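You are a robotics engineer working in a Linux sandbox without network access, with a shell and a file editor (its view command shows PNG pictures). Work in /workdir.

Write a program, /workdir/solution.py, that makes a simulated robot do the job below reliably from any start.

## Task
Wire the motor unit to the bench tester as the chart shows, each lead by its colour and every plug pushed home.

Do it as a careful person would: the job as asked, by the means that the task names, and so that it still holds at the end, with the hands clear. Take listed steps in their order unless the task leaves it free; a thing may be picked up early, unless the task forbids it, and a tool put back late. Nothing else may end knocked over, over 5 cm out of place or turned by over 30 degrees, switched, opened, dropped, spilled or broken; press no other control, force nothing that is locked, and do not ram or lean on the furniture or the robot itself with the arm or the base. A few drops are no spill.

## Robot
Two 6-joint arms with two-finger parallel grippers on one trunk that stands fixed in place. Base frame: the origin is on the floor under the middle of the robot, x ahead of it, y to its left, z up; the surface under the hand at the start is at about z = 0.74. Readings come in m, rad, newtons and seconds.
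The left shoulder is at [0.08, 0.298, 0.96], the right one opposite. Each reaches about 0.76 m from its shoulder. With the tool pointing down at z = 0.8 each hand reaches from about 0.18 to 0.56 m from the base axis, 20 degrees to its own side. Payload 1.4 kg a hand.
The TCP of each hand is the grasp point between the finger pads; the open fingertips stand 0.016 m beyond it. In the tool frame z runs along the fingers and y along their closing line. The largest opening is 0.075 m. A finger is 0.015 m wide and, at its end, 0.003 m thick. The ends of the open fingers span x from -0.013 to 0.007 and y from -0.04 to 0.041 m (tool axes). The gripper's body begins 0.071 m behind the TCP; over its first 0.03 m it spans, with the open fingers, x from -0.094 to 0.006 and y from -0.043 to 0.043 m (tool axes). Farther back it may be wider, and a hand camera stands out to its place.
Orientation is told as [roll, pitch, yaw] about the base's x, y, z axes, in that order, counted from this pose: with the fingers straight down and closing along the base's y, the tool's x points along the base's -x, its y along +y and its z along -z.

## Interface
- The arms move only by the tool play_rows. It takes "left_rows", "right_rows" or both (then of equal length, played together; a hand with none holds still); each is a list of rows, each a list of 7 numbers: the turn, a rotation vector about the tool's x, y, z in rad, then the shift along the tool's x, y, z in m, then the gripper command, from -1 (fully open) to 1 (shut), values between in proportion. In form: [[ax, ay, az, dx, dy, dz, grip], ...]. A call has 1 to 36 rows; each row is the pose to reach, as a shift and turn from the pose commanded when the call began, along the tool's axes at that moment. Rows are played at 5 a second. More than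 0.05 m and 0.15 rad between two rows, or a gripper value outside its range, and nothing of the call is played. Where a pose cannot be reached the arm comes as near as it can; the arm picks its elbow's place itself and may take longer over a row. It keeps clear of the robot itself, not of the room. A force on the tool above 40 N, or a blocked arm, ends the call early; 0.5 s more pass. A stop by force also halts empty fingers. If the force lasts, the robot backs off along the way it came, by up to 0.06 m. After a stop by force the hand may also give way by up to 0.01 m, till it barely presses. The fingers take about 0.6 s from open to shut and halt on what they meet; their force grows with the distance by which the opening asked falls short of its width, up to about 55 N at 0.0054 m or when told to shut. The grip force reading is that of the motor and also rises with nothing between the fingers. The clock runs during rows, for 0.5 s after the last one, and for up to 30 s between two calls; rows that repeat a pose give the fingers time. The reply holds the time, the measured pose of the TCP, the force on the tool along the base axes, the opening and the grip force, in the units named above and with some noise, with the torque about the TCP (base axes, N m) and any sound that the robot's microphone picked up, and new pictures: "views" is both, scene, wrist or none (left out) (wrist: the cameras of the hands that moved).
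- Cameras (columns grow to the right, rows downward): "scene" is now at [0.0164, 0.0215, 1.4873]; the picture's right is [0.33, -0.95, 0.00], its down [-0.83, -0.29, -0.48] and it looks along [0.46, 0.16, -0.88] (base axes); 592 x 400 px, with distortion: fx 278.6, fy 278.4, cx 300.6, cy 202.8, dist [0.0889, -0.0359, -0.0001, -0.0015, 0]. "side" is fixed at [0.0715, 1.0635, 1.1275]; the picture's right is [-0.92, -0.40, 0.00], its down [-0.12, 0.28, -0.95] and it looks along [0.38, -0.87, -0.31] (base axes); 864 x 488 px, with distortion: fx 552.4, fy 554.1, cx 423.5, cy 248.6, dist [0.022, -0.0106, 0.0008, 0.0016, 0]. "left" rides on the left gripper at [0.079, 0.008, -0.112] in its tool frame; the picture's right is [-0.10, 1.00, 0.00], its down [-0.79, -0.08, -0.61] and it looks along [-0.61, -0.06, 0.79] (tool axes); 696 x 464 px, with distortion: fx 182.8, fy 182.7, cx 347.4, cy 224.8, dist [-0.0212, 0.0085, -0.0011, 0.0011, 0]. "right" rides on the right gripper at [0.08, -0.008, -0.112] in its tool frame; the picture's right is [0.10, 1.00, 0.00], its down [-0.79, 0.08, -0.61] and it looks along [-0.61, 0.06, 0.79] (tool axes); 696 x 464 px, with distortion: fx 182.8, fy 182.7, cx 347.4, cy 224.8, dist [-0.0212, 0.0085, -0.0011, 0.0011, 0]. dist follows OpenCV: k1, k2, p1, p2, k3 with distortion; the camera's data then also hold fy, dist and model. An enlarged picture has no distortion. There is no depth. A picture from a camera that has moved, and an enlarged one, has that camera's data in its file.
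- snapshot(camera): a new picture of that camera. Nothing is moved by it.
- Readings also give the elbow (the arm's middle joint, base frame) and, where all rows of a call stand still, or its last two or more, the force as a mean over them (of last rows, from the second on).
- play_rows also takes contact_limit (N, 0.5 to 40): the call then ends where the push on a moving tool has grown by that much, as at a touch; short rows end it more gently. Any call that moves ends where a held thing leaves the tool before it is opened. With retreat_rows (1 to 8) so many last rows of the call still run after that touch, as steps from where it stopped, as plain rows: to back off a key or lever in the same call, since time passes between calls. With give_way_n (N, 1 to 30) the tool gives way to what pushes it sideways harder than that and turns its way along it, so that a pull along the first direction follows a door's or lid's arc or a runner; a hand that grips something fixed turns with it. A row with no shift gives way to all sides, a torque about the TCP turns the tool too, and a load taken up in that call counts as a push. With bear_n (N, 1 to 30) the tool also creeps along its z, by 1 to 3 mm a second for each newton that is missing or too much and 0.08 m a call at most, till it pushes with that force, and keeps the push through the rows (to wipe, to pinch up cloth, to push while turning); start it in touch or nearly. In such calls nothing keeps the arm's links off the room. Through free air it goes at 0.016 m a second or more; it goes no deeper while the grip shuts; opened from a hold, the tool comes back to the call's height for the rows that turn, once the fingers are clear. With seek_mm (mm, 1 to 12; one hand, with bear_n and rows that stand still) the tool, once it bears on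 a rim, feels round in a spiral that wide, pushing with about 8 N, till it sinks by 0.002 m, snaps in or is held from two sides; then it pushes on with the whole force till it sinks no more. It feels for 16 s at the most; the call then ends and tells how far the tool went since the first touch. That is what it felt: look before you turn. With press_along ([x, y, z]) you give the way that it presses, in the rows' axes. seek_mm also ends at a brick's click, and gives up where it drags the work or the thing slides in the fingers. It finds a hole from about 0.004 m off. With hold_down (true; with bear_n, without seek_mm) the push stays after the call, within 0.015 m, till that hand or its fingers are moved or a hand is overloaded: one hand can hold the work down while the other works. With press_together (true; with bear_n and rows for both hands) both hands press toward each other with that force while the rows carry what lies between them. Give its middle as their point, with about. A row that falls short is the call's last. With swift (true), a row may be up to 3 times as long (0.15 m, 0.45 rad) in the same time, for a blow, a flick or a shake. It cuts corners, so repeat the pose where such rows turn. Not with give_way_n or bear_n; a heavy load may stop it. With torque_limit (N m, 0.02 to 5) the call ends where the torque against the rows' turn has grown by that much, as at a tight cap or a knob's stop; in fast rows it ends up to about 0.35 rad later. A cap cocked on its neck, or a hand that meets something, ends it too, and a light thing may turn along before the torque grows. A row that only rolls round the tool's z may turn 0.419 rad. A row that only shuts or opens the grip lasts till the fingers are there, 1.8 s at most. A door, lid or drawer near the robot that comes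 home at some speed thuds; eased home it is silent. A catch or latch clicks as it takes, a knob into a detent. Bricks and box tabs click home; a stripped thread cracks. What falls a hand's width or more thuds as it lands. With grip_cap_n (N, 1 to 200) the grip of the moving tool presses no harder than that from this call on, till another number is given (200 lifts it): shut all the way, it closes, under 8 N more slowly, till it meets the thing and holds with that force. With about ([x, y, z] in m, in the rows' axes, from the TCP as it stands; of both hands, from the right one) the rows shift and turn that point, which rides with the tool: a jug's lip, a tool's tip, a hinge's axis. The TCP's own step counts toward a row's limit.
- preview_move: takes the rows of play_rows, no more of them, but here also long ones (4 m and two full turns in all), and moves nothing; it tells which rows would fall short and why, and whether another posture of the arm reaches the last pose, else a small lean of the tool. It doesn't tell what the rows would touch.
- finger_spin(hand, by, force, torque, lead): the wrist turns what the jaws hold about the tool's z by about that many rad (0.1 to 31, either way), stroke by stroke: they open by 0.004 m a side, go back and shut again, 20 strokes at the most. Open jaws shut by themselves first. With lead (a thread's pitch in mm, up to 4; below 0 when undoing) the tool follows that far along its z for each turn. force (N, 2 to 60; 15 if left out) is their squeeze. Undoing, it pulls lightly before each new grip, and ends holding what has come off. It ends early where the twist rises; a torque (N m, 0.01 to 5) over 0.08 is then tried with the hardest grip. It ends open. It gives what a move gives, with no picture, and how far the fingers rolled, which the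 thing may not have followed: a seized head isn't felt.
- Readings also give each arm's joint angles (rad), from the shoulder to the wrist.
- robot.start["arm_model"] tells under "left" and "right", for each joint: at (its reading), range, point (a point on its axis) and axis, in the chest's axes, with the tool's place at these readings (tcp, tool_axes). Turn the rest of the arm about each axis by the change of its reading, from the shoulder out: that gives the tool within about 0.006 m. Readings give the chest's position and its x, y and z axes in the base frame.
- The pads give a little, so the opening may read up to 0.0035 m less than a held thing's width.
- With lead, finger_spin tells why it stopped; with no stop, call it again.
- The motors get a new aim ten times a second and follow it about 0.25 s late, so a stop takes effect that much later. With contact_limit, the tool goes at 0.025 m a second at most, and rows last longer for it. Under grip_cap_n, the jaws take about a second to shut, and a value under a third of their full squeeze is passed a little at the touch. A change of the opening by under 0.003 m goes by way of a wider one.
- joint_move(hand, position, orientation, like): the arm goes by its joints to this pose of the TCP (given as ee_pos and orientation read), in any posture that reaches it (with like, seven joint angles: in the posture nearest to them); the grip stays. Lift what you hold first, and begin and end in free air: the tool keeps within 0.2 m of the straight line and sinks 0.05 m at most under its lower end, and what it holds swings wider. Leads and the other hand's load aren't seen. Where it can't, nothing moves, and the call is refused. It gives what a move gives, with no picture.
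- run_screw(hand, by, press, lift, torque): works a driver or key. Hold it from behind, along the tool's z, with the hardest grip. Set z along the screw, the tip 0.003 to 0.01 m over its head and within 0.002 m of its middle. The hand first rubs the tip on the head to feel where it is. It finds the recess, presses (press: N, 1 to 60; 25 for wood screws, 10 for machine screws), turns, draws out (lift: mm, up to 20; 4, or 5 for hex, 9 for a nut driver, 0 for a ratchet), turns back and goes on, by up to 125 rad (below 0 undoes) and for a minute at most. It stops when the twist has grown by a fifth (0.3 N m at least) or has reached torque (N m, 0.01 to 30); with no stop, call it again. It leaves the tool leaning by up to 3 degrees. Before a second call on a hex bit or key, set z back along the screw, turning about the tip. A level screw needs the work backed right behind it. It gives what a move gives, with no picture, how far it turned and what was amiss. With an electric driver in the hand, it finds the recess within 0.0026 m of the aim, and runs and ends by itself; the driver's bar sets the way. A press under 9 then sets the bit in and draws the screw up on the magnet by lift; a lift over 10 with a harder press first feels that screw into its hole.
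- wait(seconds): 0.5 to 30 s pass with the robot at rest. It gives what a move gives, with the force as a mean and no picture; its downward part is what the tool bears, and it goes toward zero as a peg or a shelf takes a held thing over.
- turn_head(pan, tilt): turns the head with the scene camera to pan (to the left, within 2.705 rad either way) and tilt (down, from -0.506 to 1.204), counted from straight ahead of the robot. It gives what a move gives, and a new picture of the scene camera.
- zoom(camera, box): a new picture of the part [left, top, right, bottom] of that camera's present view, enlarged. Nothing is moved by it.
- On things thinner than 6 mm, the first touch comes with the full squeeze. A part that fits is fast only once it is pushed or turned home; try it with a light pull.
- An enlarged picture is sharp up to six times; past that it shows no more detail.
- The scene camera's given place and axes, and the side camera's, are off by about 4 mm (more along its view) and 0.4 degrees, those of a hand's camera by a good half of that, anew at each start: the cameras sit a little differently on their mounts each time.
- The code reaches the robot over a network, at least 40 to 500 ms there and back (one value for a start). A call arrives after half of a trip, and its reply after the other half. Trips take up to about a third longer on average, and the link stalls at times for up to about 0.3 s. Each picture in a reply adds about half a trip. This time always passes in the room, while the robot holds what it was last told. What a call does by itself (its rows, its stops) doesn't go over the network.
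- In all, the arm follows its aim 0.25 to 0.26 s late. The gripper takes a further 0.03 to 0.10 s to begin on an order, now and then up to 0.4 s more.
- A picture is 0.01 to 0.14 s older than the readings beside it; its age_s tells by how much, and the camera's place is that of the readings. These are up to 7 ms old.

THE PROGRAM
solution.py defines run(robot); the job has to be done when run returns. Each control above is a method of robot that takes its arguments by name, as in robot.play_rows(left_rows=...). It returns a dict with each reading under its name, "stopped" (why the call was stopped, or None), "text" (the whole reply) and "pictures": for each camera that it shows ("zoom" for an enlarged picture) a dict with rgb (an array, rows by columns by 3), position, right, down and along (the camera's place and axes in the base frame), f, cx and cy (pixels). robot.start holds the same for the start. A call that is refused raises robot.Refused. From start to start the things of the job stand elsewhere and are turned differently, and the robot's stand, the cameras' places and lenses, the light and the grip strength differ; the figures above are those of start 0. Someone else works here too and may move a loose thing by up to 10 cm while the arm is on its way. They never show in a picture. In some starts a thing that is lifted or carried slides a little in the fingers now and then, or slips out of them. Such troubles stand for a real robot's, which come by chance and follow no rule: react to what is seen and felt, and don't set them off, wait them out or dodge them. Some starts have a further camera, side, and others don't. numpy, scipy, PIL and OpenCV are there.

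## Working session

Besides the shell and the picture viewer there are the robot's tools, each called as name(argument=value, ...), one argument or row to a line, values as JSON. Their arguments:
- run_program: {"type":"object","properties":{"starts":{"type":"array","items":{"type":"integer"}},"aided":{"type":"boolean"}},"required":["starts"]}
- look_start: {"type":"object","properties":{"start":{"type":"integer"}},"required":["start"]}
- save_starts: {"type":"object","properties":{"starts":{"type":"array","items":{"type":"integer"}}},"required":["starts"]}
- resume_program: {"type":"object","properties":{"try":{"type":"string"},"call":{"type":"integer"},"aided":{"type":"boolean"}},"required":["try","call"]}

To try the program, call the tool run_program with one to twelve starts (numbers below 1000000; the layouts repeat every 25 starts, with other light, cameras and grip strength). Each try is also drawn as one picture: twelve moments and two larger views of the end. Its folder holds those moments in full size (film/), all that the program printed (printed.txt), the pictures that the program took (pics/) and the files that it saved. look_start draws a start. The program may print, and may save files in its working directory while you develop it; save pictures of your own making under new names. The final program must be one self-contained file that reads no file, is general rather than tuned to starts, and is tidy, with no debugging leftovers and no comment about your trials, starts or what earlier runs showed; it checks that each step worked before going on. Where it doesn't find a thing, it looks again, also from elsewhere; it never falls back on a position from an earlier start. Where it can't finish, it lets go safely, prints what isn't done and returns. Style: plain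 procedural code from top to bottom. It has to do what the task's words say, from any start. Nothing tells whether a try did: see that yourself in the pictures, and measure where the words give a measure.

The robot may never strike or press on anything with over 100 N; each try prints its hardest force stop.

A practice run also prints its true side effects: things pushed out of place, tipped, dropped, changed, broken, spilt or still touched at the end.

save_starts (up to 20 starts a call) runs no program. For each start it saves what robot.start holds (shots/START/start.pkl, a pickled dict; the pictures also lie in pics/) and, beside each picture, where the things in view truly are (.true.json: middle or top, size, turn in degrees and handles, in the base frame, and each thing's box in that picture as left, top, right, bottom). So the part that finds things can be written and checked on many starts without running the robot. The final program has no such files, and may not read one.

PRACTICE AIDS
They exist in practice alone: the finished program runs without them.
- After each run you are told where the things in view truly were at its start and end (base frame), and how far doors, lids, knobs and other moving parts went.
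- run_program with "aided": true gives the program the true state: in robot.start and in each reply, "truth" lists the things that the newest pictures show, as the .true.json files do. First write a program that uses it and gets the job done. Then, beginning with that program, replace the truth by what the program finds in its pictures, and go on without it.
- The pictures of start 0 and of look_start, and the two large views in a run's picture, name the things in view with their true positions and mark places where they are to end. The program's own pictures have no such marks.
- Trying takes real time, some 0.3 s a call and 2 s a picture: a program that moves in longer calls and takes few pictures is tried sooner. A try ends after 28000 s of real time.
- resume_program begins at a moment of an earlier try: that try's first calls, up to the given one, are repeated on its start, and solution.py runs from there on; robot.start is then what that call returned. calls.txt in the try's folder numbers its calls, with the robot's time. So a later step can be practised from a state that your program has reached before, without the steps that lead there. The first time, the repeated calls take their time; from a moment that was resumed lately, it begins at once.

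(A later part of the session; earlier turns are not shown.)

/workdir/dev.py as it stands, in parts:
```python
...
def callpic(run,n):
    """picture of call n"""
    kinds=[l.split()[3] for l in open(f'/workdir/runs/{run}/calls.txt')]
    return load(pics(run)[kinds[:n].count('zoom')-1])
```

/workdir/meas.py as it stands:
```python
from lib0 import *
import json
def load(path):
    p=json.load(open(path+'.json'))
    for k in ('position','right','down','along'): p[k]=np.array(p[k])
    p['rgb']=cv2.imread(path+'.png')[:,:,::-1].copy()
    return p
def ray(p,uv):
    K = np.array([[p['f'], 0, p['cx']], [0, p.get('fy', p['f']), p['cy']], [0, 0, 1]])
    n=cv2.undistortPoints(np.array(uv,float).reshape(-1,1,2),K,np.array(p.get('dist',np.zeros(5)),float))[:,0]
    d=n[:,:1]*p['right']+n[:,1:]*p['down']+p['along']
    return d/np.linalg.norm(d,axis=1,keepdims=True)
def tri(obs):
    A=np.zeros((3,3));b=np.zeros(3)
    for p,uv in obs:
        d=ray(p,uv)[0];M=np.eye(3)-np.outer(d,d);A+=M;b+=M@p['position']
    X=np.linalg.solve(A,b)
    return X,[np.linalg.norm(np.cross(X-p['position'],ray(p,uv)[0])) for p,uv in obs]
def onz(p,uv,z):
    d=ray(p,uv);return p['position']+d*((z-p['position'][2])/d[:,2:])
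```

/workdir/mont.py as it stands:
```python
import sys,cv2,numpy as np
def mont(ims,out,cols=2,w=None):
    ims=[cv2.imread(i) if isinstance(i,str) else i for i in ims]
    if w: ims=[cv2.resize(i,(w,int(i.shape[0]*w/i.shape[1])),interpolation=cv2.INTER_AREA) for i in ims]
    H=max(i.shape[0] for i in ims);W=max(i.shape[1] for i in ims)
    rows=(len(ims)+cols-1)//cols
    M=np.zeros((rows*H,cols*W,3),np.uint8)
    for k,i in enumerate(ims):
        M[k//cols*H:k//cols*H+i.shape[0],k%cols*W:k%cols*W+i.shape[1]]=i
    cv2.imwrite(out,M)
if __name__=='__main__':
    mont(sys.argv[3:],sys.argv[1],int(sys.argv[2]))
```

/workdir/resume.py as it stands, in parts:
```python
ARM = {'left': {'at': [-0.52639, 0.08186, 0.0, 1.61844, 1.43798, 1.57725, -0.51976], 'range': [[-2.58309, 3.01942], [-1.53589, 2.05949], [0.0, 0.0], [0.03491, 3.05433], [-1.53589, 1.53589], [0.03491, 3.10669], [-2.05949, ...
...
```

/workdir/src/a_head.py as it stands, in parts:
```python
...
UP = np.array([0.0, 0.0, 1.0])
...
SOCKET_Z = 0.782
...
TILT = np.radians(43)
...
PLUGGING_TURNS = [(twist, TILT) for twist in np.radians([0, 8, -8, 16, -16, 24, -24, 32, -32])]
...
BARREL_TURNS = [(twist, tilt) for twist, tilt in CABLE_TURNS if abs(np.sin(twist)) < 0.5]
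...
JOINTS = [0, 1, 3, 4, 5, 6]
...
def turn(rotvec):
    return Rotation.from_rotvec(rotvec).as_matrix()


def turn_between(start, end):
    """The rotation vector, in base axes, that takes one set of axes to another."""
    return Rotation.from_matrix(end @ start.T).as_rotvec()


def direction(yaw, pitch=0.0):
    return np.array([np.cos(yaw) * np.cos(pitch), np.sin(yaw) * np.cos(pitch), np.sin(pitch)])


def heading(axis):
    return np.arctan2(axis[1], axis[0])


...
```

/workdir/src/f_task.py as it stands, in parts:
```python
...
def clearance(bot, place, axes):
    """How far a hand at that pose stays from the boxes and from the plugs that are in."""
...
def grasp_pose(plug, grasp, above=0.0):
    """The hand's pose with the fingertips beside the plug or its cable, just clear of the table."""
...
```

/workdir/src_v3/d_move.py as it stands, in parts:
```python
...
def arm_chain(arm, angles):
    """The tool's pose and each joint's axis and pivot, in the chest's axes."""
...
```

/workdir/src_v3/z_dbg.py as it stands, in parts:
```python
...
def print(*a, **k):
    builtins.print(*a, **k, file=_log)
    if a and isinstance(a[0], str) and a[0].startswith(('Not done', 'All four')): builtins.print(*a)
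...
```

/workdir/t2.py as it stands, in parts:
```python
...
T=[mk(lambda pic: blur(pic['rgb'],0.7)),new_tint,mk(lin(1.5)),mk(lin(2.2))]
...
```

View /workdir/runs/026_start1042/film.png

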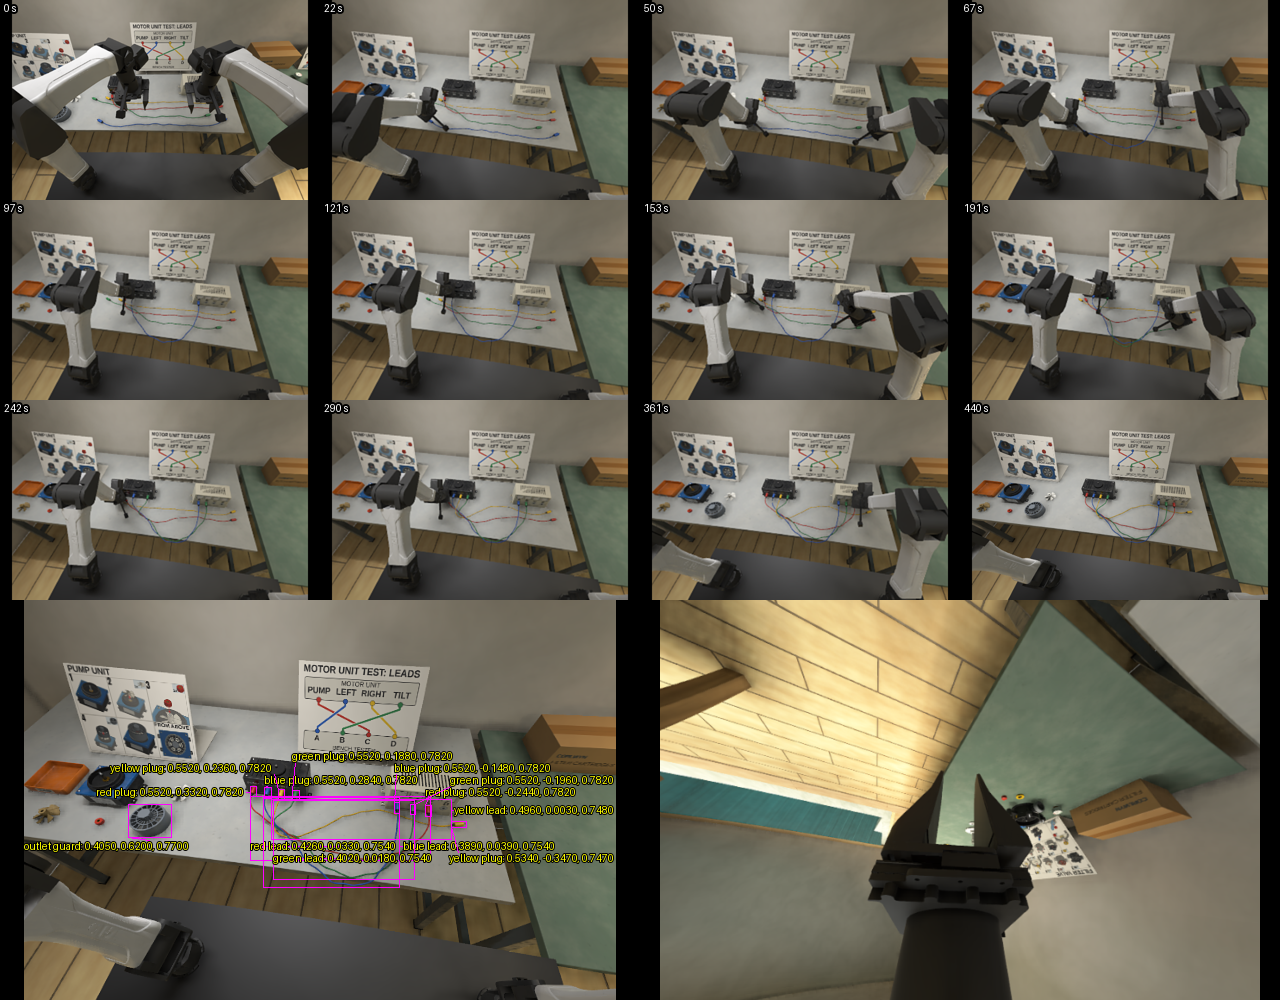

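```bash
cd /workdir && grep -n 'tester yellow' runs/026_start1042/log.txt | head -5; awk '/tester yellow try 1 /{f=1} f{print; n++} n>62{exit}' runs/026_start1042/log.txt | cut -c1-300
```

```text
180:  #188 found tester yellow [ 0.5384 -0.3433  0.7475] -63.0 clutter 0.0
181:=== 369 s tester yellow try 1  right
183:=== 369 s tester yellow try 1 None right
188:=== 369 s tester yellow try 1 CABLE dist 0.038 right
194:  #204 found tester yellow [ 0.538  -0.3463  0.7476] -75.0 clutter 0.0
=== 369 s tester yellow try 1  right
  gaps [0. 0. 0. 0. 0. 0. 0. 0. 0.]
=== 369 s tester yellow try 1 None right
  gaps [ 0.  0.  0.  0.  0.  0. 10.  0.  0.  0.  0.  0.  0.  0. 10.  0.  0.  0. 16.  0.]
  ! 189 preview_move right hand would fall short: row 1, 2 (row 1: joint 4 at its end (1 is at the shoulder); short by 0.103 m and 0.14 rad; another posture of the arm reaches the last pose)
  ! 190 preview_move right hand would fall short: row 1, 2, 3, 4, 5, 6, 7, 8, 9, 10, 11, 12, 13 (row 1: joint 4 at its end (1 is at the shoulder); short by 0.183 m and 0.227 rad; no clear posture reaches the last pose from here; it does with the tool turned by [0.105, -0.227, -0.0
  ! 191 preview_move right hand would fall short: row 1 (row 1: joint 4 at its end (1 is at the shoulder); short by 0.025 m and 0.017 rad; another posture of the arm reaches the last pose)
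=== 369 s tester yellow try 1 CABLE dist 0.038 right
  gaps [ 0.  0.  0.  1.  0.  0.  0.  5.  0.  0.  0.  0.  1.  1.  1.  2.  0.  1.  1.  0.  0.  0.  5.  0.  0.  0.  2.  0.  0.  0. 13.  0.]
  grasp is right [-0.799 -0.3   -0.039  0.002]
  #195   hover [-4.9 -1.7 -1.7] 0.0
  #200   pinch [ 1.4 -3.3  0.2] [-4.2, 0.8, 6.5] {'red': np.uint64(0), 'yellow': np.uint64(2), 'green': np.uint64(0), 'blue': np.uint64(0)}
  width 0.0 43.5 [-4.2, 0.8, 6.5] WRONG
  #204 found tester yellow [ 0.538  -0.3463  0.7476] -75.0 clutter 0.0
=== 396 s tester yellow try 2  right
  gaps [0. 0. 0. 0. 0. 0. 0. 0. 0.]
=== 396 s tester yellow try 2 None right
  gaps [ 0.  0.  4.  0.  0.  0. 17.  0.  0.  0.  0.  7.  0.  0.  0.  0.  0.  3. 15.  0.]
  ! 205 preview_move right hand would fall short: row 1, 2, 3, 4, 5, 7, 8, 10 (row 1: joint 4 at its end (1 is at the shoulder); short by 0.137 m and 0.157 rad; another posture of the arm reaches the last pose)
  ! 206 preview_move right hand would fall short: row 1 (row 1: joint 4 at its end (1 is at the shoulder); short by 0.014 m and 0.017 rad; another posture of the arm reaches the last pose)
  ! 207 preview_move right hand would fall short: row 1, 2, 3, 4, 5, 6, 7, 8, 9, 10, 11, 12, 13 (row 1: joint 4 at its end (1 is at the shoulder); short by 0.194 m and 0.262 rad; no clear posture reaches the last pose from here; it does with the tool turned by [0.14, -0.209, -0.07
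=== 396 s tester yellow try 2 CABLE dist 0.047 right
  gaps [0. 0. 0. 0. 0. 0. 0. 0. 0. 0. 0. 0. 0. 0. 0. 1. 0. 0. 0. 0. 0. 0. 1. 0. 0. 0. 0. 0. 0. 0. 0. 0. 0. 0. 0.]
=== 396 s tester yellow try 2 CABLE dist 0.060 right
  gaps [0. 0. 0. 0. 0. 0. 0. 0. 0. 0. 0. 0. 0. 0. 0. 0. 0. 0. 0. 0. 0. 0. 5. 0. 0. 0. 0. 0. 0. 0. 0. 0.]
=== 396 s tester yellow try 2 CABLE dist 0.118 right
  gaps [0. 0. 0. 0. 0. 0. 0. 0. 0. 0. 0. 0. 0. 0. 0. 0. 0. 0. 0. 0. 0. 0. 0. 0. 0. 0. 0. 0. 0. 0. 0. 0. 0. 0. 0. 0.]
=== 396 s tester yellow try 2 CABLE dist 0.096 right
  gaps [0. 0. 0. 0. 0. 0. 0. 0. 0. 0. 0. 0. 0. 0. 0. 0. 0. 0. 0. 0. 0. 0. 4. 0. 0. 0. 0. 0. 0. 0. 0. 0.]
=== 396 s tester yellow try 2 CABLE dist 0.126 right
  gaps [0. 0. 0. 0. 0. 0. 0. 0. 0. 0. 0. 0. 0. 0. 0. 0. 0. 0. 0. 0. 0. 0. 0. 0. 0. 0. 0. 0. 0. 0. 0. 0.]
=== 396 s tester yellow try 2 CABLE dist 0.140 right
  gaps [0. 0. 0. 0. 0. 0. 0. 0. 0. 0. 0. 0. 0. 0. 0. 0. 0. 0. 0. 0. 0. 0. 0. 0. 0. 0. 0. 0. 0. 0. 0. 0.]
=== 396 s tester yellow try 2 None left
  gaps [ 0.  0.  4.  0.  0.  0. 17.  0.  0.  0.  0.  7.  0.  0.  0.  0.  0.  3. 15.  0.]
  ! 208 preview_move left hand would fall short: row 1, 2, 3, 4, 5, 6, 7, 8, 9, 10, 11, 12, 13 (row 1: joint 4 at its end (1 is at the shoulder); short by 0.552 m and 1.361 rad; no clear posture reaches the last pose from here)
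  ! 209 preview_move left hand would fall short: row 1, 2, 3, 4, 5, 6, 7, 8, 9, 10, 11, 12, 13 (row 1: joint 4 at its end (1 is at the shoulder); short by 0.539 m and 1.518 rad; no clear posture reaches the last pose from here)
  ! 210 preview_move left hand would fall short: row 1, 2, 3, 4, 5, 6, 7, 8, 9, 10, 11, 12, 13 (row 1: joint 4 at its end (1 is at the shoulder); short by 0.552 m and 1.169 rad; no clear posture reaches the last pose from here)
=== 396 s tester yellow try 2 CABLE dist 0.047 left
  gaps [0. 0. 0. 0. 0. 0. 0. 0. 0. 0. 0. 0. 0. 0. 0. 1. 0. 0. 0. 0. 0. 0. 1. 0. 0. 0. 0. 0. 0. 0. 0. 0. 0. 0. 0.]
=== 396 s tester yellow try 2 CABLE dist 0.060 left
  gaps [0. 0. 0. 0. 0. 0. 0. 0. 0. 0. 0. 0. 0. 0. 0. 0. 0. 0. 0. 0. 0. 0. 5. 0. 0. 0. 0. 0. 0. 0. 0. 0.]
=== 396 s tester yellow try 2 CABLE dist 0.118 left
  gaps [0. 0. 0. 0. 0. 0. 0. 0. 0. 0. 0. 0. 0. 0. 0. 0. 0. 0. 0. 0. 0. 0. 0. 0. 0. 0. 0. 0. 0. 0. 0. 0. 0. 0. 0. 0.]
=== 396 s tester yellow try 2 CABLE dist 0.096 left
  gaps [0. 0. 0. 0. 0. 0. 0. 0. 0. 0. 0. 0. 0. 0. 0. 0. 0. 0. 0. 0. 0. 0. 4. 0. 0. 0. 0. 0. 0. 0. 0. 0.]
=== 396 s tester yellow try 2 CABLE dist 0.126 left
  gaps [0. 0. 0. 0. 0. 0. 0. 0. 0. 0. 0. 0. 0. 0. 0. 0. 0. 0. 0. 0. 0. 0. 0. 0. 0. 0. 0. 0. 0. 0. 0. 0.]
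=== 396 s tester yellow try 2 CABLE dist 0.140 left
  gaps [0. 0. 0. 0. 0. 0. 0. 0. 0. 0. 0. 0. 0. 0. 0. 0. 0. 0. 0. 0. 0. 0. 0. 0. 0. 0. 0. 0. 0. 0. 0. 0.]
  #211 found tester yellow [ 0.538  -0.3465  0.7476] -75.0 clutter 0.0
=== 396 s tester yellow try 3  right
  gaps [0. 0. 0. 0. 0. 0. 0. 0. 0.]
=== 396 s tester yellow try 3 None right
  gaps [ 0.  0.  3.  0.  0.  0. 17.  0.  0.  0.  0.  7.  0.  0.  0.  0.  0.  3. 15.  0.]
  ! 212 preview_move right hand would fall short: row 1, 2, 3, 4, 5, 7, 8, 10 (row 1: joint 4 at its end (1 is at the shoulder); short by 0.137 m and 0.157 rad; another posture of the arm reaches the last pose)
  ! 213 preview_move right hand would fall short: row 1 (row 1: joint 4 at its end (1 is at the shoulder); short by 0.021 m and 0.035 rad; another posture of the arm reaches the last pose)
  ! 214 preview_move right hand would fall short: row 1, 2, 3, 4, 5, 6, 7, 8, 9, 10, 11, 12, 13 (row 1: joint 4 at its end (1 is at the shoulder); short by 0.185 m and 0.262 rad; no clear posture reaches the last pose from here; it does with the tool turned by [0.14, -0.209, -0.07
=== 396 s tester yellow try 3 CABLE dist 0.047 right
  gaps [ 0.  0.  0.  0.  0.  0.  0.  0.  0.  0.  0.  0.  0.  0.  0.  2.  0.  0.  0.  0.  0.  0.  1.  0.  0.  0.  0.  0.  0.  0.  0.  0.  0.  0. 15.  0.]
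  ! 215 preview_move right hand would fall short: row 9 (row 9: joint 6 at its end (1 is at the shoulder); short by 0.019 m and 0.017 rad; another posture of the arm reaches the last pose)
=== 396 s tester yellow try 3 CABLE dist 0.061 right
  gaps [0. 0. 0. 0. 0. 0. 0. 0. 0. 0. 0. 0. 0. 0. 0. 0. 0. 0. 0. 0. 0. 0. 5. 0. 0. 0. 0. 0. 0. 0. 0. 0.]
```

```bash
cd /workdir && awk '/tester blue try 2 carry/{f=1} f{print; n++} n>125{exit}' runs/026_start1026/log.txt | grep -v 'face ' | cut -c1-220
```

```text
=== 181 s tester blue try 2 carry
      held [-2.4  0.5 15.9] [-49.1   0.5] fit 0.8 F [-6.1, -3.8, 1.5]
    tip [-23.7  -9.2   1.1] [0.3 1.4]
      held [-2.6  0.4 15.7] [-49.    0.4] fit 0.79 F [-7.0, -4.3, 1.7]
    tip [-11.7  -4.3   0.2] [-0.4 -0.6]
      held [-2.3  0.4 15.6] [-49.1   0.4] fit 0.77 F [-2.5, -1.1, 2.0]
    tip [-3.4 -1.2  1.2] [-0.1 -0.3]
      held [-2.5  0.4 15.4] [-49.1   0.2] fit 0.83 F [-5.8, -4.1, 1.5]
    tip [-1.8  2.1 -1. ] [-0.1  0.3]
      held [-2.3  0.5 15.5] [-49.2   0.3] fit 0.85 F [-5.6, -4.7, 0.8]
    tip [-1.5  2.   1. ] [-0.3  0.9]
      held [-2.7  0.3 15.7] [-49.2   0.3] fit 0.81 F [-5.1, -4.4, 1.3]
    tip [-0.5  0.7  0.3] [-0.   0.3]
      held [-2.6  0.2 15.4] [-49.2   0. ] fit 0.79 F [-11.1, -4.4, -0.8]
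    tip [ 5.1  0.1 -0.5] [ 0.  -0.5]
      held [-2.4  0.2 15.1] [-49.2   0. ] fit 0.84 F [-20.1, -3.4, 1.9]
    tip [ 7.8  0.  -0.5] [ 0.  -0.2]
    push [13.6 -0.2  1.7]
      held [-2.2  0.3 15. ] [-49.1   0.2] fit 0.83 F [-12.6, 1.3, 0.0]
    tip [ 8.1  0.1 -0.4] [ 0.1 -0.2]
    push [23.5  3.8  1.4]
  ! 146 play_rows stopped in row 11 (right hand): the arm was blocked; the commanded pose is now the measured one
    MISS  [-1.8, 3.7, 4.0]
      held [-2.4  0.6 15.4] [-49.1   0.3] fit 0.81 F [3.6, 2.2, -2.1]
    tip [-2.3  3.2  4.6] [-0.4  2.2]
      held [-2.9  0.3 15.5] [-49.   0.] fit 0.84 F [-4.0, -3.1, -0.2]
    tip [-3.4  2.2  4.4] [-0.6  0.8]
      held [-2.6  0.3 15.8] [-49.2  -0.1] fit 0.81 F [-4.5, -3.3, 0.4]
    tip [-2.4  1.4 -0.5] [-0.2  0.4]
      held [-2.6  0.7 15.5] [-49.   0.] fit 0.83 F [-3.4, -0.9, 0.8]
    tip [-3.6  0.5  1. ] [0.1 0.2]
      held [-2.6  0.1 15.9] [-49.1   0. ] fit 0.74 F [-6.9, -1.8, -0.9]
    tip [ 4.8  0.  -0.5] [ 0.4 -0.9]
      held [-2.2  0.1 15.4] [-49.1  -0. ] fit 0.8 F [-11.4, 1.2, -1.1]
    tip [ 7.2  0.  -0.5] [ 0.5 -0.6]
    push [19.2  0.7 -0.4]
      held [-2.4  0.5 15.3] [-49.1  -0.1] fit 0.81 F [-13.7, 0.6, -6.0]
    tip [ 7.8  0.  -0.5] [ 0.4 -0.5]
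    push [26.9  1.3 -5.2]
      held [-2.5  0.2 15. ] [-49.   -0.1] fit 0.79 F [-17.5, 2.0, -8.1]
    tip [ 9.   0.1 -0.5] [ 0.3 -0.2]
    push [ 34.    2.9 -11.5]
  ! 164 play_rows stopped in row 3 (right hand): the arm was blocked; the commanded pose is now the measured one
    MISS  [-1.2, 3.9, 3.3]
      held [-2.8  0.4 16.3] [-49.3   0.5] fit 0.47 F [3.1, 2.6, -1.9]
    tip [-8.  -0.2 -2.4] [ 0.8 -0.1]
      held [-2.4  0.7 15.7] [-49.    0.5] fit 0.71 F [-4.6, -3.7, 1.4]
    tip [-4.9  1.2  3.1] [-0.2  0.1]
      held [-2.4  0.3 15.5] [-49.    0.1] fit 0.75 F [-5.0, -3.1, 0.9]
    tip [-3.6  0.2  0.8] [-0.5 -0. ]
      held [-2.3  0.5 15.3] [-49.  -0.] fit 0.74 F [-10.6, -3.0, 0.9]
    tip [ 5.3 -0.  -0.5] [-0.3 -0.6]
      held [-2.3  0.6 15.5] [-49.  -0.] fit 0.83 F [-15.4, -1.4, -3.3]
    tip [ 7.3 -0.  -0.5] [-0.3 -0.4]
    push [17.2  0.4 -2.3]
      held [-2.3  0.6 15.5] [-48.9  -0.2] fit 0.76 F [-16.8, -3.1, -3.4]
    tip [ 8.  -0.  -0.5] [-0.3 -0.2]
    push [23.8 -0.2 -5. ]
      held [-2.2  0.4 15.3] [-48.8  -0.1] fit 0.8 F [-15.9, 5.0, -4.5]
    tip [ 8.7 -0.  -0.5] [-0.4  0. ]
    push [33.4  5.6 -8.6]
  ! 180 play_rows stopped in row 9 (right hand): the arm was blocked; the commanded pose is now the measured one
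    MISS  [-0.8, 1.9, 2.4]
      held [-2.1  0.2 14.9] [-48.8  -0.4] fit 0.44 F [2.6, 1.9, -2.2]
    tip [-10.8  -2.4  -3.6] [-0.4 -0.7]
      held [-2.6  0.5 15.4] [-48.7   0.1] fit 0.85 F [-4.3, -2.3, 0.5]
    tip [-5.   2.2  3.8] [0.1 0.3]
      held [-2.8  0.6 16.1] [-49.2   0.9] fit 0.45 F [-5.6, -3.4, 1.5]
    tip [-2.5 -0.4  0.6] [0.8 0.7]
      held [-2.3  0.5 15.4] [-49.    0.1] fit 0.8 F [-9.6, -2.3, 0.7]
    tip [ 5.3  0.1 -0.5] [ 0.2 -0.2]
      held [-2.4  0.4 15.6] [-48.9   0.1] fit 0.83 F [-18.0, -3.7, -2.0]
    tip [ 6.7  0.1 -0.4] [ 0.3 -0.4]
    push [15.6 -1.2 -1.7]
      held [-2.3  0.6 15.1] [-48.9   0. ] fit 0.85 F [-10.8, 5.5, -1.7]
    tip [ 7.4  0.  -0.4] [ 0.2 -0.2]
    push [27.5  5.3 -3.6]
  ! 194 play_rows stopped in row 14 (right hand): the arm was blocked; the commanded pose is now the measured one
    MISS  [-0.6, 1.4, -0.8]
  #203 found tester blue [ 0.436  -0.0915  0.7475] -28.0 clutter 0.12
=== 293 s tester blue try 3  right
  gaps [22. 25. 19. 28. 15. 29. 12. 26.  8.]
  grasp is right [0.    0.75  0.001 0.   ]
  #207   hover [10.7 13.2  6.4] 0.0
  #210   tips [0. 0. 0.] [ 1.6 -0.9 -0.5] 
  grasp [  0.7  -6.2 -25.3] [-29.2  -0.8] fit 0.72 F [-3.2, -3.5, 1.1]
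  #212   grasp [ 0.2 -1.9 -1.4] [-29.2  -0.6] fit 0.57 F [-4.3, -1.0, 5.9]
  width 0.0126 59.5 [-4.1, -1.2, 3.9] 
=== 309 s tester blue try 3 carry
      held [-0.3  0.3 13.9] [-47.7   0.1] fit 0.63 F [-3.5, -2.7, 1.9]
    tip [-8.9 -3.3  7.3] [-1.7  3.7]
      held [-0.4  0.5 13.5] [-47.6   0.1] fit 0.59 F [-5.0, -2.2, 1.0]
    tip [-10.7   1.7   2.5] [0.2 0.6]
```

```bash
cd /workdir && awk '/tester blue try 3 carry/{f=1} f{print; n++} n>22{exit}' runs/026_start1026/log.txt | grep -v 'face ' | cut -c1-220; echo ......; awk '/tester yellow try 1 carry/{f=1} f{print; n++} n>100{exit}' runs/026_start1026/log.txt | grep -v 'face ' | cut -c1-220
```

```text
=== 309 s tester blue try 3 carry
      held [-0.3  0.3 13.9] [-47.7   0.1] fit 0.63 F [-3.5, -2.7, 1.9]
    tip [-8.9 -3.3  7.3] [-1.7  3.7]
      held [-0.4  0.5 13.5] [-47.6   0.1] fit 0.59 F [-5.0, -2.2, 1.0]
    tip [-10.7   1.7   2.5] [0.2 0.6]
      held [ 0.1  0.5 13.4] [-47.6   0.1] fit 0.58 F [-4.6, -2.6, 0.7]
    tip [-4.2  0.2  1.1] [-0.3 -0.2]
      held [-0.7  0.4 14.2] [-48.4  -0. ] fit 0.82 F [-6.1, 2.2, 0.2]
    tip [ 5.9  0.2 -0.5] [ 0.1 -0.1]
      held [-1.1  0.2 14.3] [-48.4  -0.1] fit 0.8 F [-15.8, -1.5, -2.1]
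    tip [ 7.8  0.2 -0.5] [ 0.3 -0.3]
    push [16.6 -0.1 -1.1]
  ! 224 play_rows heard: snap
    home heard: snap [-10.5, 1.4, -6.0]
  #229 found motor unit yellow [0.4445 0.4258 0.7475] 65.0 clutter 0.011
=== 339 s motor unit yellow try 1  left
  gaps [ 9.  2. 15.  0. 22.  0. 20.  0. 18.]
  grasp is left [-0.14   0.75   0.001  0.   ]
......
=== 484 s tester yellow try 1 carry
      held [-1.   0.2 15. ] [-46.8  -0.3] fit 0.83 F [-3.4, -0.4, 1.4]
    tip [-12.8  -1.2   3.2] [-2.7  3.2]
      held [-0.8  0.4 14.9] [-46.9  -0.4] fit 0.85 F [-3.5, 0.1, 1.3]
    tip [-1.4  0.6  4.1] [-0.   0.7]
      held [-1.1  0.1 14.8] [-46.9  -0.4] fit 0.85 F [-4.2, -1.0, 1.0]
    tip [-3.8  0.1 -0.2] [0.3 0.2]
      held [-0.8  0.1 14.7] [-47.   -0.2] fit 0.86 F [-10.8, -0.9, 1.1]
    tip [ 4.9  0.  -0. ] [ 0.7 -0.9]
  ! 328 play_rows heard: snap
    home heard: snap [-11.9, -0.8, -3.8]
  #333 check motor unit green home [0.6 0.1 0. ] 0.86
check motor unit yellow home [0.7 0.3 0. ] 0.84
check motor unit blue home [0.3 0.8 0. ] 0.87
check motor unit red home [0.4 0.1 0. ] 0.88
  #334 check tester blue home [0.2 0.1 0. ] 0.83
check tester green proud [-2.2  1.3 -0. ] 0.9
check tester red home [ 0.7 -0.2  0. ] 0.86
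check tester yellow home [-0.4 -0.5  0. ] 0.84
  #337   hover [13.2 11.5  7.1] 0.0
  #339   tips [ 0.5  0.3 -0.3] [ 1.5 -0.6  0. ] 
  grasp [ -2.4  -0.8 -22.2] [-5.4  2.9] fit 0.85 F [-0.4, -0.6, 1.0]
  #341   grasp [-0.7 -1.1 -0.5] [-5.7  3.1] fit 0.61 F [-4.4, -1.9, 2.5]
      held [-0.2  0.3 13.3] [-47.1  -0.2] fit 0.69 F [-4.5, -2.5, 1.9]
    tip [ 9.6 -0.  -0.4] [-3.8  0.9]
      held [-0.1  0.3 13.3] [-47.2  -0.1] fit 0.69 F [-2.2, 1.2, -1.6]
    tip [ 9.6 -0.1 -0.4] [-3.7  1. ]
      held [-0.   0.3 13.3] [-47.1   0. ] fit 0.66 F [-7.1, -1.2, -3.2]
    tip [10.1 -0.  -0.4] [-3.6  0.7]
    push [23.5  0.  -2.8]
      held [-0.3  0.1 13.6] [-47.2   0. ] fit 0.66 F [-14.8, 2.2, -3.8]
    tip [12.1 -0.2 -0.2] [-3.6  1.5]
    push [31.2  3.1 -6.6]
  ! 350 play_rows stopped in row 7 (right hand): the arm was blocked; the commanded pose is now the measured one
    MISS  [1.9, 2.4, -1.5]
  ! 352 play_rows heard: pop
      held [ 0.   0.3 13.3] [-47.1   0.1] fit 0.72 F [3.5, 2.0, -0.3]
    tip [-10.4  -0.4  -4.2] [-3.9  0.3]
      held [-0.2  0.3 13.1] [-46.9   0.2] fit 0.69 F [-2.7, -1.1, 1.3]
    tip [-6.4  1.4  2.2] [0.1 0.3]
      held [-0.5 -0.4 13.9] [-47.1   0.1] fit 0.68 F [-3.6, -2.1, 1.7]
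    tip [-1.5  2.   2.2] [0.1 0.2]
      held [ 0.   0.3 13.6] [-47.    0.1] fit 0.68 F [-3.7, -1.5, 1.0]
    tip [-4.3 -0.3 -0.5] [-0. -0.]
      held [-0.4  0.3 13.4] [-47.1   0.1] fit 0.73 F [-8.1, -3.0, -2.2]
    tip [ 5.3  0.3 -0.4] [ 0.3 -0.8]
      held [-0.2  0.2 13.6] [-47.1   0. ] fit 0.72 F [-13.4, -1.8, -4.3]
    tip [ 7.8  0.2 -0.4] [ 0.5 -0.5]
    push [17.8 -1.2 -3.1]
      held [ 0.1  0.1 13.7] [-47.1   0.3] fit 0.69 F [-11.9, 3.0, -5.4]
    tip [ 8.6  0.3 -0.5] [ 0.7 -0.4]
    push [27.2  1.9 -7.5]
  ! 366 play_rows heard: snap
    home heard: snap [-18.2, -2.6, -8.0]
  #371 check motor unit green home [0.6 0.1 0. ] 0.85
check motor unit yellow home [0.7 0.3 0. ] 0.84
check motor unit blue home [0.3 0.8 0. ] 0.85
check motor unit red home [0.4 0.1 0. ] 0.88
  #372 check tester blue home [0.2 0.  0. ] 0.87
check tester green home [ 0.6 -0.1  0. ] 0.89
check tester red home [ 0.7 -0.2  0. ] 0.85
check tester yellow home [-0.4 -0.5  0. ] 0.84
All four leads are wired as the chart shows.
```

```bash
cd /workdir && cat dev.py | head -40; ls runs/026_start1042 | head; ls runs/026_start1042/pics | sed -n 1,5p; grep -n '' runs/026_start1042/calls.txt | sed -n 186,206p | cut -c1-160
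```

```text
import pickle,json,glob,sys,time
DEBUG=True
for f in sorted(glob.glob('/workdir/src/[a-f]_*.py')): exec(open(f).read())
from meas import load
from mont import mont
np.set_printoptions(precision=4,suppress=True,linewidth=200)
def pics(run): return sorted(f[:-4] for f in glob.glob(f'/workdir/runs/{run}/pics/*_zoom.png'))
def callpic(run,n):
    """picture of call n"""
    kinds=[l.split()[3] for l in open(f'/workdir/runs/{run}/calls.txt')]
    return load(pics(run)[kinds[:n].count('zoom')-1])
calls.txt
film
film.png
log.txt
pics
printed.txt
solution.py
000_left.json
000_left.png
000_right.json
000_right.png
000_scene.json
186:186 364.2 s play_rows
187:187 368.9 s play_rows
188:188 369.2 s zoom
189:189 370.3 s preview_move
190:190 370.6 s preview_move
191:191 370.9 s preview_move
192:192 371.3 s preview_move
193:193 374.9 s play_rows
194:194 377.1 s play_rows
195:195 377.4 s zoom
196:196 378.2 s preview_move
197:197 381.6 s play_rows
198:198 383.0 s play_rows
199:199 387.1 s play_rows
200:200 387.4 s zoom
201:201 389.2 s play_rows
202:202 391.1 s play_rows
203:203 395.5 s play_rows
204:204 395.8 s zoom
205:205 396.7 s preview_move
206:206 397.0 s preview_move
```

```bash
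cd /workdir && awk '/tester green try 1 carry/{f=1} f{print; n++} n>24{exit}' runs/026_start1026/log.txt | grep -v 'face ' | cut -c1-220; grep -h '^check\|#.*check' runs/02[0-6]*/log.txt | sed 's/.*check //' | awk '{print}' | python3 -c "
import sys,re,numpy as np
v=[]
for l in sys.stdin:
    m=re.search(r'(home|proud) \[ *(\S+) +(\S+)',l)
    if m: v.append((float(m[2]),float(m[3])))
v=np.array(v);print(len(v));print(np.histogram(v[:,0],np.arange(-3,2,0.25)))
"
```

```text
=== 38 s tester green try 1 carry
      held [-0.8 -0.8 15.8] [-46.   -0.3] fit 0.59 F [-2.1, -0.8, 2.4]
    tip [-45.4  -9.9  -5.1] [ 1.2 -3.8]
      held [-0.5 -0.4 15.5] [-46.3  -0.1] fit 0.75 F [-3.3, -0.8, 1.7]
    tip [-11.4   1.4   0.1] [0.4 0.4]
      held [-0.3 -0.4 15.5] [-46.3  -0. ] fit 0.79 F [-2.7, -1.9, 1.7]
    tip [-2.3  0.   1.5] [0.2 0.4]
      held [-0.7 -0.5 15.6] [-46.1   0. ] fit 0.74 F [-3.9, -3.7, 1.6]
    tip [-3.9  1.2  0.2] [ 0.2 -0.1]
      held [-0.7 -0.3 15.8] [-46.3   0.1] fit 0.75 F [-6.1, -1.5, -1.7]
    tip [ 6.2  0.2 -0.5] [ 0.2 -0.8]
      held [-0.4 -0.1 15.3] [-46.3   0.2] fit 0.74 F [-15.3, -2.8, -5.3]
    tip [10.7  0.2 -0.5] [ 0.2 -0.5]
    push [16.4 -0.3 -4.3]
  ! 47 play_rows heard: snap
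    home heard: snap [-13.4, -0.7, -3.0]
=== 70 s motor unit green try 1 carry
      held [-3.  -2.9 15.1] [-47.4   0.1] fit 0.65 F [-3.6, 1.6, 2.7]
438
(array([  0,   0,   0,   1,   0,   0,   3,   0,  13,   4,  14,  23,  50,
       105, 210,  15,   0,   0,   0]), array([-3.  , -2.75, -2.5 , -2.25, -2.  , -1.75, -1.5 , -1.25, -1.  ,
       -0.75, -0.5 , -0.25,  0.  ,  0.25,  0.5 ,  0.75,  1.  ,  1.25,
        1.5 ,  1.75]))
```

```bash
cd /workdir && python3 -c "
exec(open('dev.py').read())
ims=[callpic('026_start1042',n)['rgb'] for n in (188,195,200,204)]
ims=[cv2.resize(i,(696,464)) for i in ims]
cv2.imwrite('tmp/v.png',np.vstack([np.hstack(ims[:2]),np.hstack(ims[2:])])[:,:,::-1])
"
```

```text
(no output)
```

View /workdir/tmp/v.png

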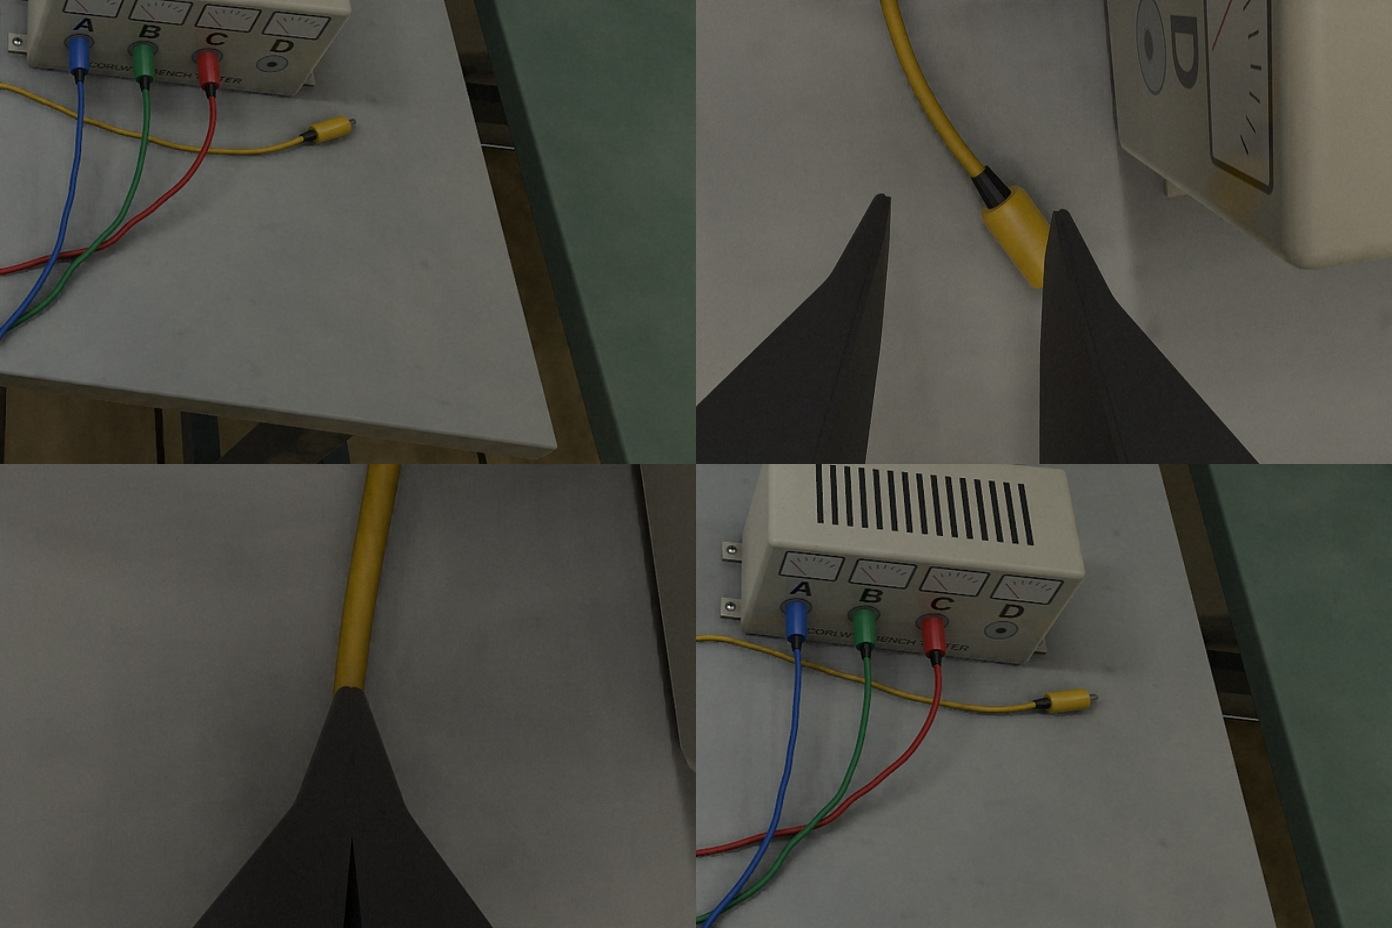

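```bash
cd /workdir && cat resume.py; cat ed.py; head -12 runs/026_start1042/log.txt | cut -c1-200; sed -n 1,14p runs/026_start1042/calls.txt; ls shots | head -30
```

```text
ARM = {'left': {'at': [-0.52639, 0.08186, 0.0, 1.61844, 1.43798, 1.57725, -0.51976], 'range': [[-2.58309, 3.01942], [-1.53589, 2.05949], [0.0, 0.0], [0.03491, 3.05433], [-1.53589, 1.53589], [0.03491, 3.10669], [-2.05949, 2.05949]], 'point': [[0.06, 0.3, -0.0409], [0.0773, 0.31, 0.0], [0.0773, 0.31, 0.0], [0.096, 0.3209, 0.2631], [0.3127, 0.4468, 0.291], [0.3471, 0.4668, 0.2171], [0.3129, 0.4472, 0.1817]], 'axis': [[0.0, 0.0, -1.0], [-0.5024, 0.8646, 0.0], [0.0, 0.0, 0.0], [-0.5024, 0.8646, 0.0], [-0.5024, 0.8646, 0.0], [0.8646, 0.5024, 0.0034], [0.0003, -0.0073, 1.0]], 'slides': [False, False, False, False, False, False, False], 'tcp': [0.2689, 0.4479, 0.0507], 'tool_axes': [[-1.0, -0.0066, 0.0003], [-0.0066, 1.0, 0.0073], [-0.0003, 0.0073, -1.0]]}, 'right': {'at': [0.5037, 0.21607, 0.0, 1.45595, 1.46695, 1.56678, 0.50004], 'range': [[-2.58309, 3.01942], [-1.53589, 2.05949], [0.0, 0.0], [0.03491, 3.05433], [-1.53589, 1.53589], [0.03491, 3.10669], [-2.05949, 2.05949]], 'point': [[0.06, -0.3, -0.0409], [0.0775, -0.2903, 0.0], [0.0775, -0.2903, 0.0], [0.1271, -0.263, 0.2579], [0.3459, -0.1424, 0.2928], [0.3807, -0.1233, 0.2189], [0.3461, -0.1422, 0.1835]], 'axis': [[0.0, 0.0, 1.0], [-0.4826, 0.8758, 0.0], [0.0, 0.0, 0.0], [-0.4826, 0.8758, 0.0], [-0.4826, 0.8758, 0.0], [-0.8758, -0.4826, -0.0026], [0.0004, 0.0048, -1.0]], 'slides': [False, False, False, False, False, False, False], 'tcp': [0.3021, -0.1417, 0.0525], 'tool_axes': [[-1.0, -0.0036, -0.0004], [-0.0036, 1.0, 0.0048], [0.0004, 0.0048, -1.0]]}}
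_begin = begin
def begin(robot):
    start = dict(robot.wait(seconds=0.5), arm_model=ARM)
    start['pictures'] = {c: robot.snapshot(camera=c)['pictures'][c] for c in ('scene', 'left', 'right')}
    class P: pass
    p = P(); p.start = start
    bot = _begin(p); bot['robot'] = robot
    return bot
wire_front_leads = check_sockets
def sub(f,a,b):
    f='/workdir/src/'+f
    t=open(f).read(); assert t.count(a)==1,(f,a,t.count(a)); open(f,'w').write(t.replace(a,b))
def between(f,start,end,new):
    f='/workdir/src/'+f
    t=open(f).read(); assert t.count(start)==1,(start,t.count(start)); i=t.index(start); j=t.index(end,i); open(f,'w').write(t[:i]+new+t[j:])
  #4   #5 motor unit [0.5657 0.2608 0.7784] 0.3911024319991329 0.41694775 220
  #6   #7 tester [ 0.5661 -0.2193  0.7821] 0.3979978881842421 1.0454162 189
  #8   #9   #10   #11   #12   #13 found motor unit blue [0.3643 0.3815 0.7475] 63.0 clutter 0.0
=== 10 s motor unit blue try 1  left
  grasp is left [0.    0.75  0.001 0.   ]
  #17   hover [-3.4  7.7 -5.9] 0.0
  #20   tips [ 3.4  1.1 -0.7] [-1.4 -2.5  2.2] 
  grasp [  2.   -1.5 -24.1] [62.6 -0.1] fit 0.82 F [-0.5, -0.4, 1.0]
  ! 21 play_rows stopped in row 11 (left hand): the force on the tool changed by as much as was asked; the commanded pose now lies on the row's line, as far along as the tool got
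  #22   grasp [-0.1 -2.7 -1.8] [62.8  0. ] fit 0.78 F [0.4, -4.0, 1.9]
  width 0.0126 55.4 [-1.6, 0.4, -0.2] 
  #24 found tester blue [ 0.3894 -0.3636  0.7475] -61.0 clutter 0.0
1 4.1 s play_rows
2 8.3 s play_rows
3 9.7 s turn_head
4 10.2 s zoom
5 10.7 s zoom
6 11.3 s zoom
7 11.7 s zoom
8 12.3 s zoom
9 12.9 s zoom
10 13.7 s zoom
11 14.5 s zoom
12 15.2 s zoom
13 16.2 s zoom
14 16.9 s preview_move
0
1
10
11
12
13
14
15
16
17
18
19
2
20
21
22
23
24
3
4
5
6
7
8
9
```

```bash
cd /workdir && cat > reach.py <<'EOF'
exec(open('dev.py').read())
DEBUG=False
exec(open('resume.py').read().split('\n')[0])
CH=np.array([0,0,0.96])
def ik(hand,place,axes,q0=None):
    arm=ARM[hand]; rng=np.array(arm['range'])[JOINTS]
    q=np.array(arm['at']) if q0 is None else q0.copy()
    for it in range(40):
        p,a,s,piv=arm_chain(arm,q)
        e=np.concatenate([place-CH-p,0.2*turn_between(a,axes)])
        if np.linalg.norm(e)<3e-4: return q,True
        J=np.vstack([np.cross(s,p-piv).T,0.2*s.T])
        d=np.linalg.solve(J.T@J+1e-4*np.eye(6),J.T@e)
        d*=min(1,0.5/np.abs(d).max())
        q[JOINTS]=np.clip(q[JOINTS]+d,rng[:,0],rng[:,1])
    return q,False
def fake(fx=0.566,ty=-0.22,my=0.26):
    bot={'boxes':{'motor unit':{'face':(np.array([fx,my,SOCKET_Z]),np.eye(3)),'height':0.088},'tester':{'face':(np.array([fx,ty,SOCKET_Z]),np.eye(3)),'height':0.112}},'jobs':[]}
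    for k in range(3): bot['jobs'].append({'state':'home','box':bot['boxes']['tester'],'socket':k})
    return bot
if __name__=='__main__':
    bot=fake()
    plug=(np.array([0.538,-0.3465,0.7475]),direction(np.radians(-75)))
    for tw in (0.4,0.2,0,-0.2,-0.4,-0.6):
      for ti in (0.3,0.15,0,-0.15,-0.3,-0.45):
        g=(tw,ti,0.001,0)
        gap=min(clearance(bot,*grasp_pose(plug,g,ab)) for ab in (0,0.03,0.06))
        print(tw,ti,round(gap*1000),''.join('+' if ik('right',*grasp_pose(plug,g,ab))[1] else '-' for ab in (0,0.05,0.075,0.12,0.15,0.18)),end='   |   ')
      print()
EOF
python3 reach.py
```

```text
0.4 0.3 0 ++++++   |   0.4 0.15 0 ++++++   |   0.4 0 0 +++---   |   0.4 -0.15 0 ------   |   0.4 -0.3 7 ------   |   0.4 -0.45 11 ------   |   
0.2 0.3 0 ++++++   |   0.2 0.15 0 +++++-   |   0.2 0 0 ++++--   |   0.2 -0.15 7 ++----   |   0.2 -0.3 12 ------   |   0.2 -0.45 14 ------   |   
0 0.3 0 ++++++   |   0 0.15 0 +++++-   |   0 0 6 ++++--   |   0 -0.15 13 +++---   |   0 -0.3 16 +-----   |   0 -0.45 16 ------   |   
-0.2 0.3 0 +++++-   |   -0.2 0.15 0 +++++-   |   -0.2 0 12 +++++-   |   -0.2 -0.15 15 ++++--   |   -0.2 -0.3 18 +++---   |   -0.2 -0.45 18 ++----   |   
-0.4 0.3 0 +++++-   |   -0.4 0.15 0 +++++-   |   -0.4 0 0 +++++-   |   -0.4 -0.15 10 +++++-   |   -0.4 -0.3 18 +++++-   |   -0.4 -0.45 21 ++++--   |   
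-0.6 0.3 0 ++++--   |   -0.6 0.15 0 +++++-   |   -0.6 0 0 ++++++   |   -0.6 -0.15 10 ++++++   |   -0.6 -0.3 18 ++++++   |   -0.6 -0.45 25 ++++++   |   
```

```bash
cd /workdir && cat > reach2.py <<'EOF'
import sys
src=open('reach.py').read().split("if __name__")[0]; exec(src)
from multiprocessing import Pool
fx,ty=float(sys.argv[1]),float(sys.argv[2])
bot=fake(fx,ty,ty+0.48)
def ok(plug,g,high):
    if np.cos(heading(plug[1])+g[0])<=-0.6: return False
    if min(clearance(bot,*grasp_pose(plug,g,ab)) for ab in (0,0.03,0.06))<=0.006: return False
    q,good=ik('right',*grasp_pose(plug,g,high))
    if not good: return False
    for tw,out in product((0.05,-0.05),(0.006,-0.006)):
        moved=plug[0]+out*direction(heading(plug[0]-[0,-0.3,0])),turn(tw*UP)@plug[1]
        for ab in (0.075,0):
            q,good=ik('right',*grasp_pose(moved,g,ab),q)
            if not good: return False
    return True
OLD=[(a,b,0.001,0) for a,b in PLUGGING_TURNS+BARREL_TURNS]
NEW=[(a,b,0.001,0) for a,b in PLUGGING_TURNS]+[(tw+fl,ti,0.001,0) for tw in (0,0.28,-0.28,0.56,-0.56) for ti in (0.3,0,TILT,-0.15,-0.3) for fl in (0,np.pi)]
NEW2=[(a,b,0.001,0) for a,b in PLUGGING_TURNS]+[(tw+fl,ti,0.001,0) for tw in (0,0.2,-0.2,0.4,-0.4,0.6,-0.6) for ti in (0.3,0,TILT,-0.15,-0.3,0.15,0.55,0.9) for fl in (0,np.pi)]
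def case(c):
    dx,dy,h=c
    plug=(np.array([fx-dx,ty-0.105+dy,0.7475]),direction(np.radians(h)))
    return [any(ok(plug,g,hi) for g in G) for G,hi in ((OLD,0.18),(OLD,0.15),(NEW,0.15),(NEW2,0.15))]
DX,DY,H=(0.018,0.028,0.04,0.055,0.07),(0.06,0.03,0.015,0.0,-0.015,-0.03,-0.05),(-45,-60,-75,-90)
cs=list(product(DX,DY,H))
with Pool(4) as p: r=np.array(p.map(case,cs)).reshape(len(DX),len(DY),len(H),-1)
for k in range(r.shape[-1]):
    print('set',k,r[...,k].mean())
    for i,dx in enumerate(DX): print(dx,'  '.join(''.join('+' if v else '.' for v in r[i,j,:,k]) for j in range(len(DY))))
EOF
nproc; time OMP_NUM_THREADS=1 python3 reach2.py 0.566 -0.22
```

```text
2
set 0 0.6142857142857143
0.018 ....  ....  ....  ....  ...+  ...+  ++++
0.028 ....  ....  ....  ...+  ...+  ...+  ++++
0.04 ...+  +..+  +..+  +.++  +.++  ++++  ++++
0.055 ..++  ++++  ++++  ++++  ++++  ++++  ++++
0.07 ++++  ++++  ++++  ++++  ++++  ++++  ++++
set 1 0.6285714285714286
0.018 ....  ....  ....  ....  ...+  ...+  ++++
0.028 ....  ....  ....  ...+  ..++  ..++  ++++
0.04 ...+  +..+  +..+  +.++  +.++  ++++  ++++
0.055 ..++  ++++  ++++  ++++  ++++  ++++  ++++
0.07 ++++  ++++  ++++  ++++  ++++  ++++  ++++
set 2 0.6928571428571428
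0.018 ....  ....  ....  ...+  ..++  ..++  ++++
0.028 ....  ....  ...+  ..++  .+++  ..++  ++++
0.04 ....  +..+  +.++  ++++  ++++  ++++  ++++
0.055 .+++  ++++  ++++  ++++  ++++  ++++  ++++
0.07 ++++  ++++  ++++  ++++  ++++  ++++  ++++
set 3 0.7714285714285715
0.018 ....  ....  ....  ...+  ..++  ..++  ++++
0.028 ....  +...  +..+  +.++  ++++  ++++  ++++
0.04 ...+  ++++  ++++  ++++  ++++  ++++  ++++
0.055 ++++  ++++  ++++  ++++  ++++  ++++  ++++
0.07 ++++  ++++  ++++  ++++  ++++  ++++  ++++
real	0m6.834s
user	0m12.527s
sys	0m0.137s
```

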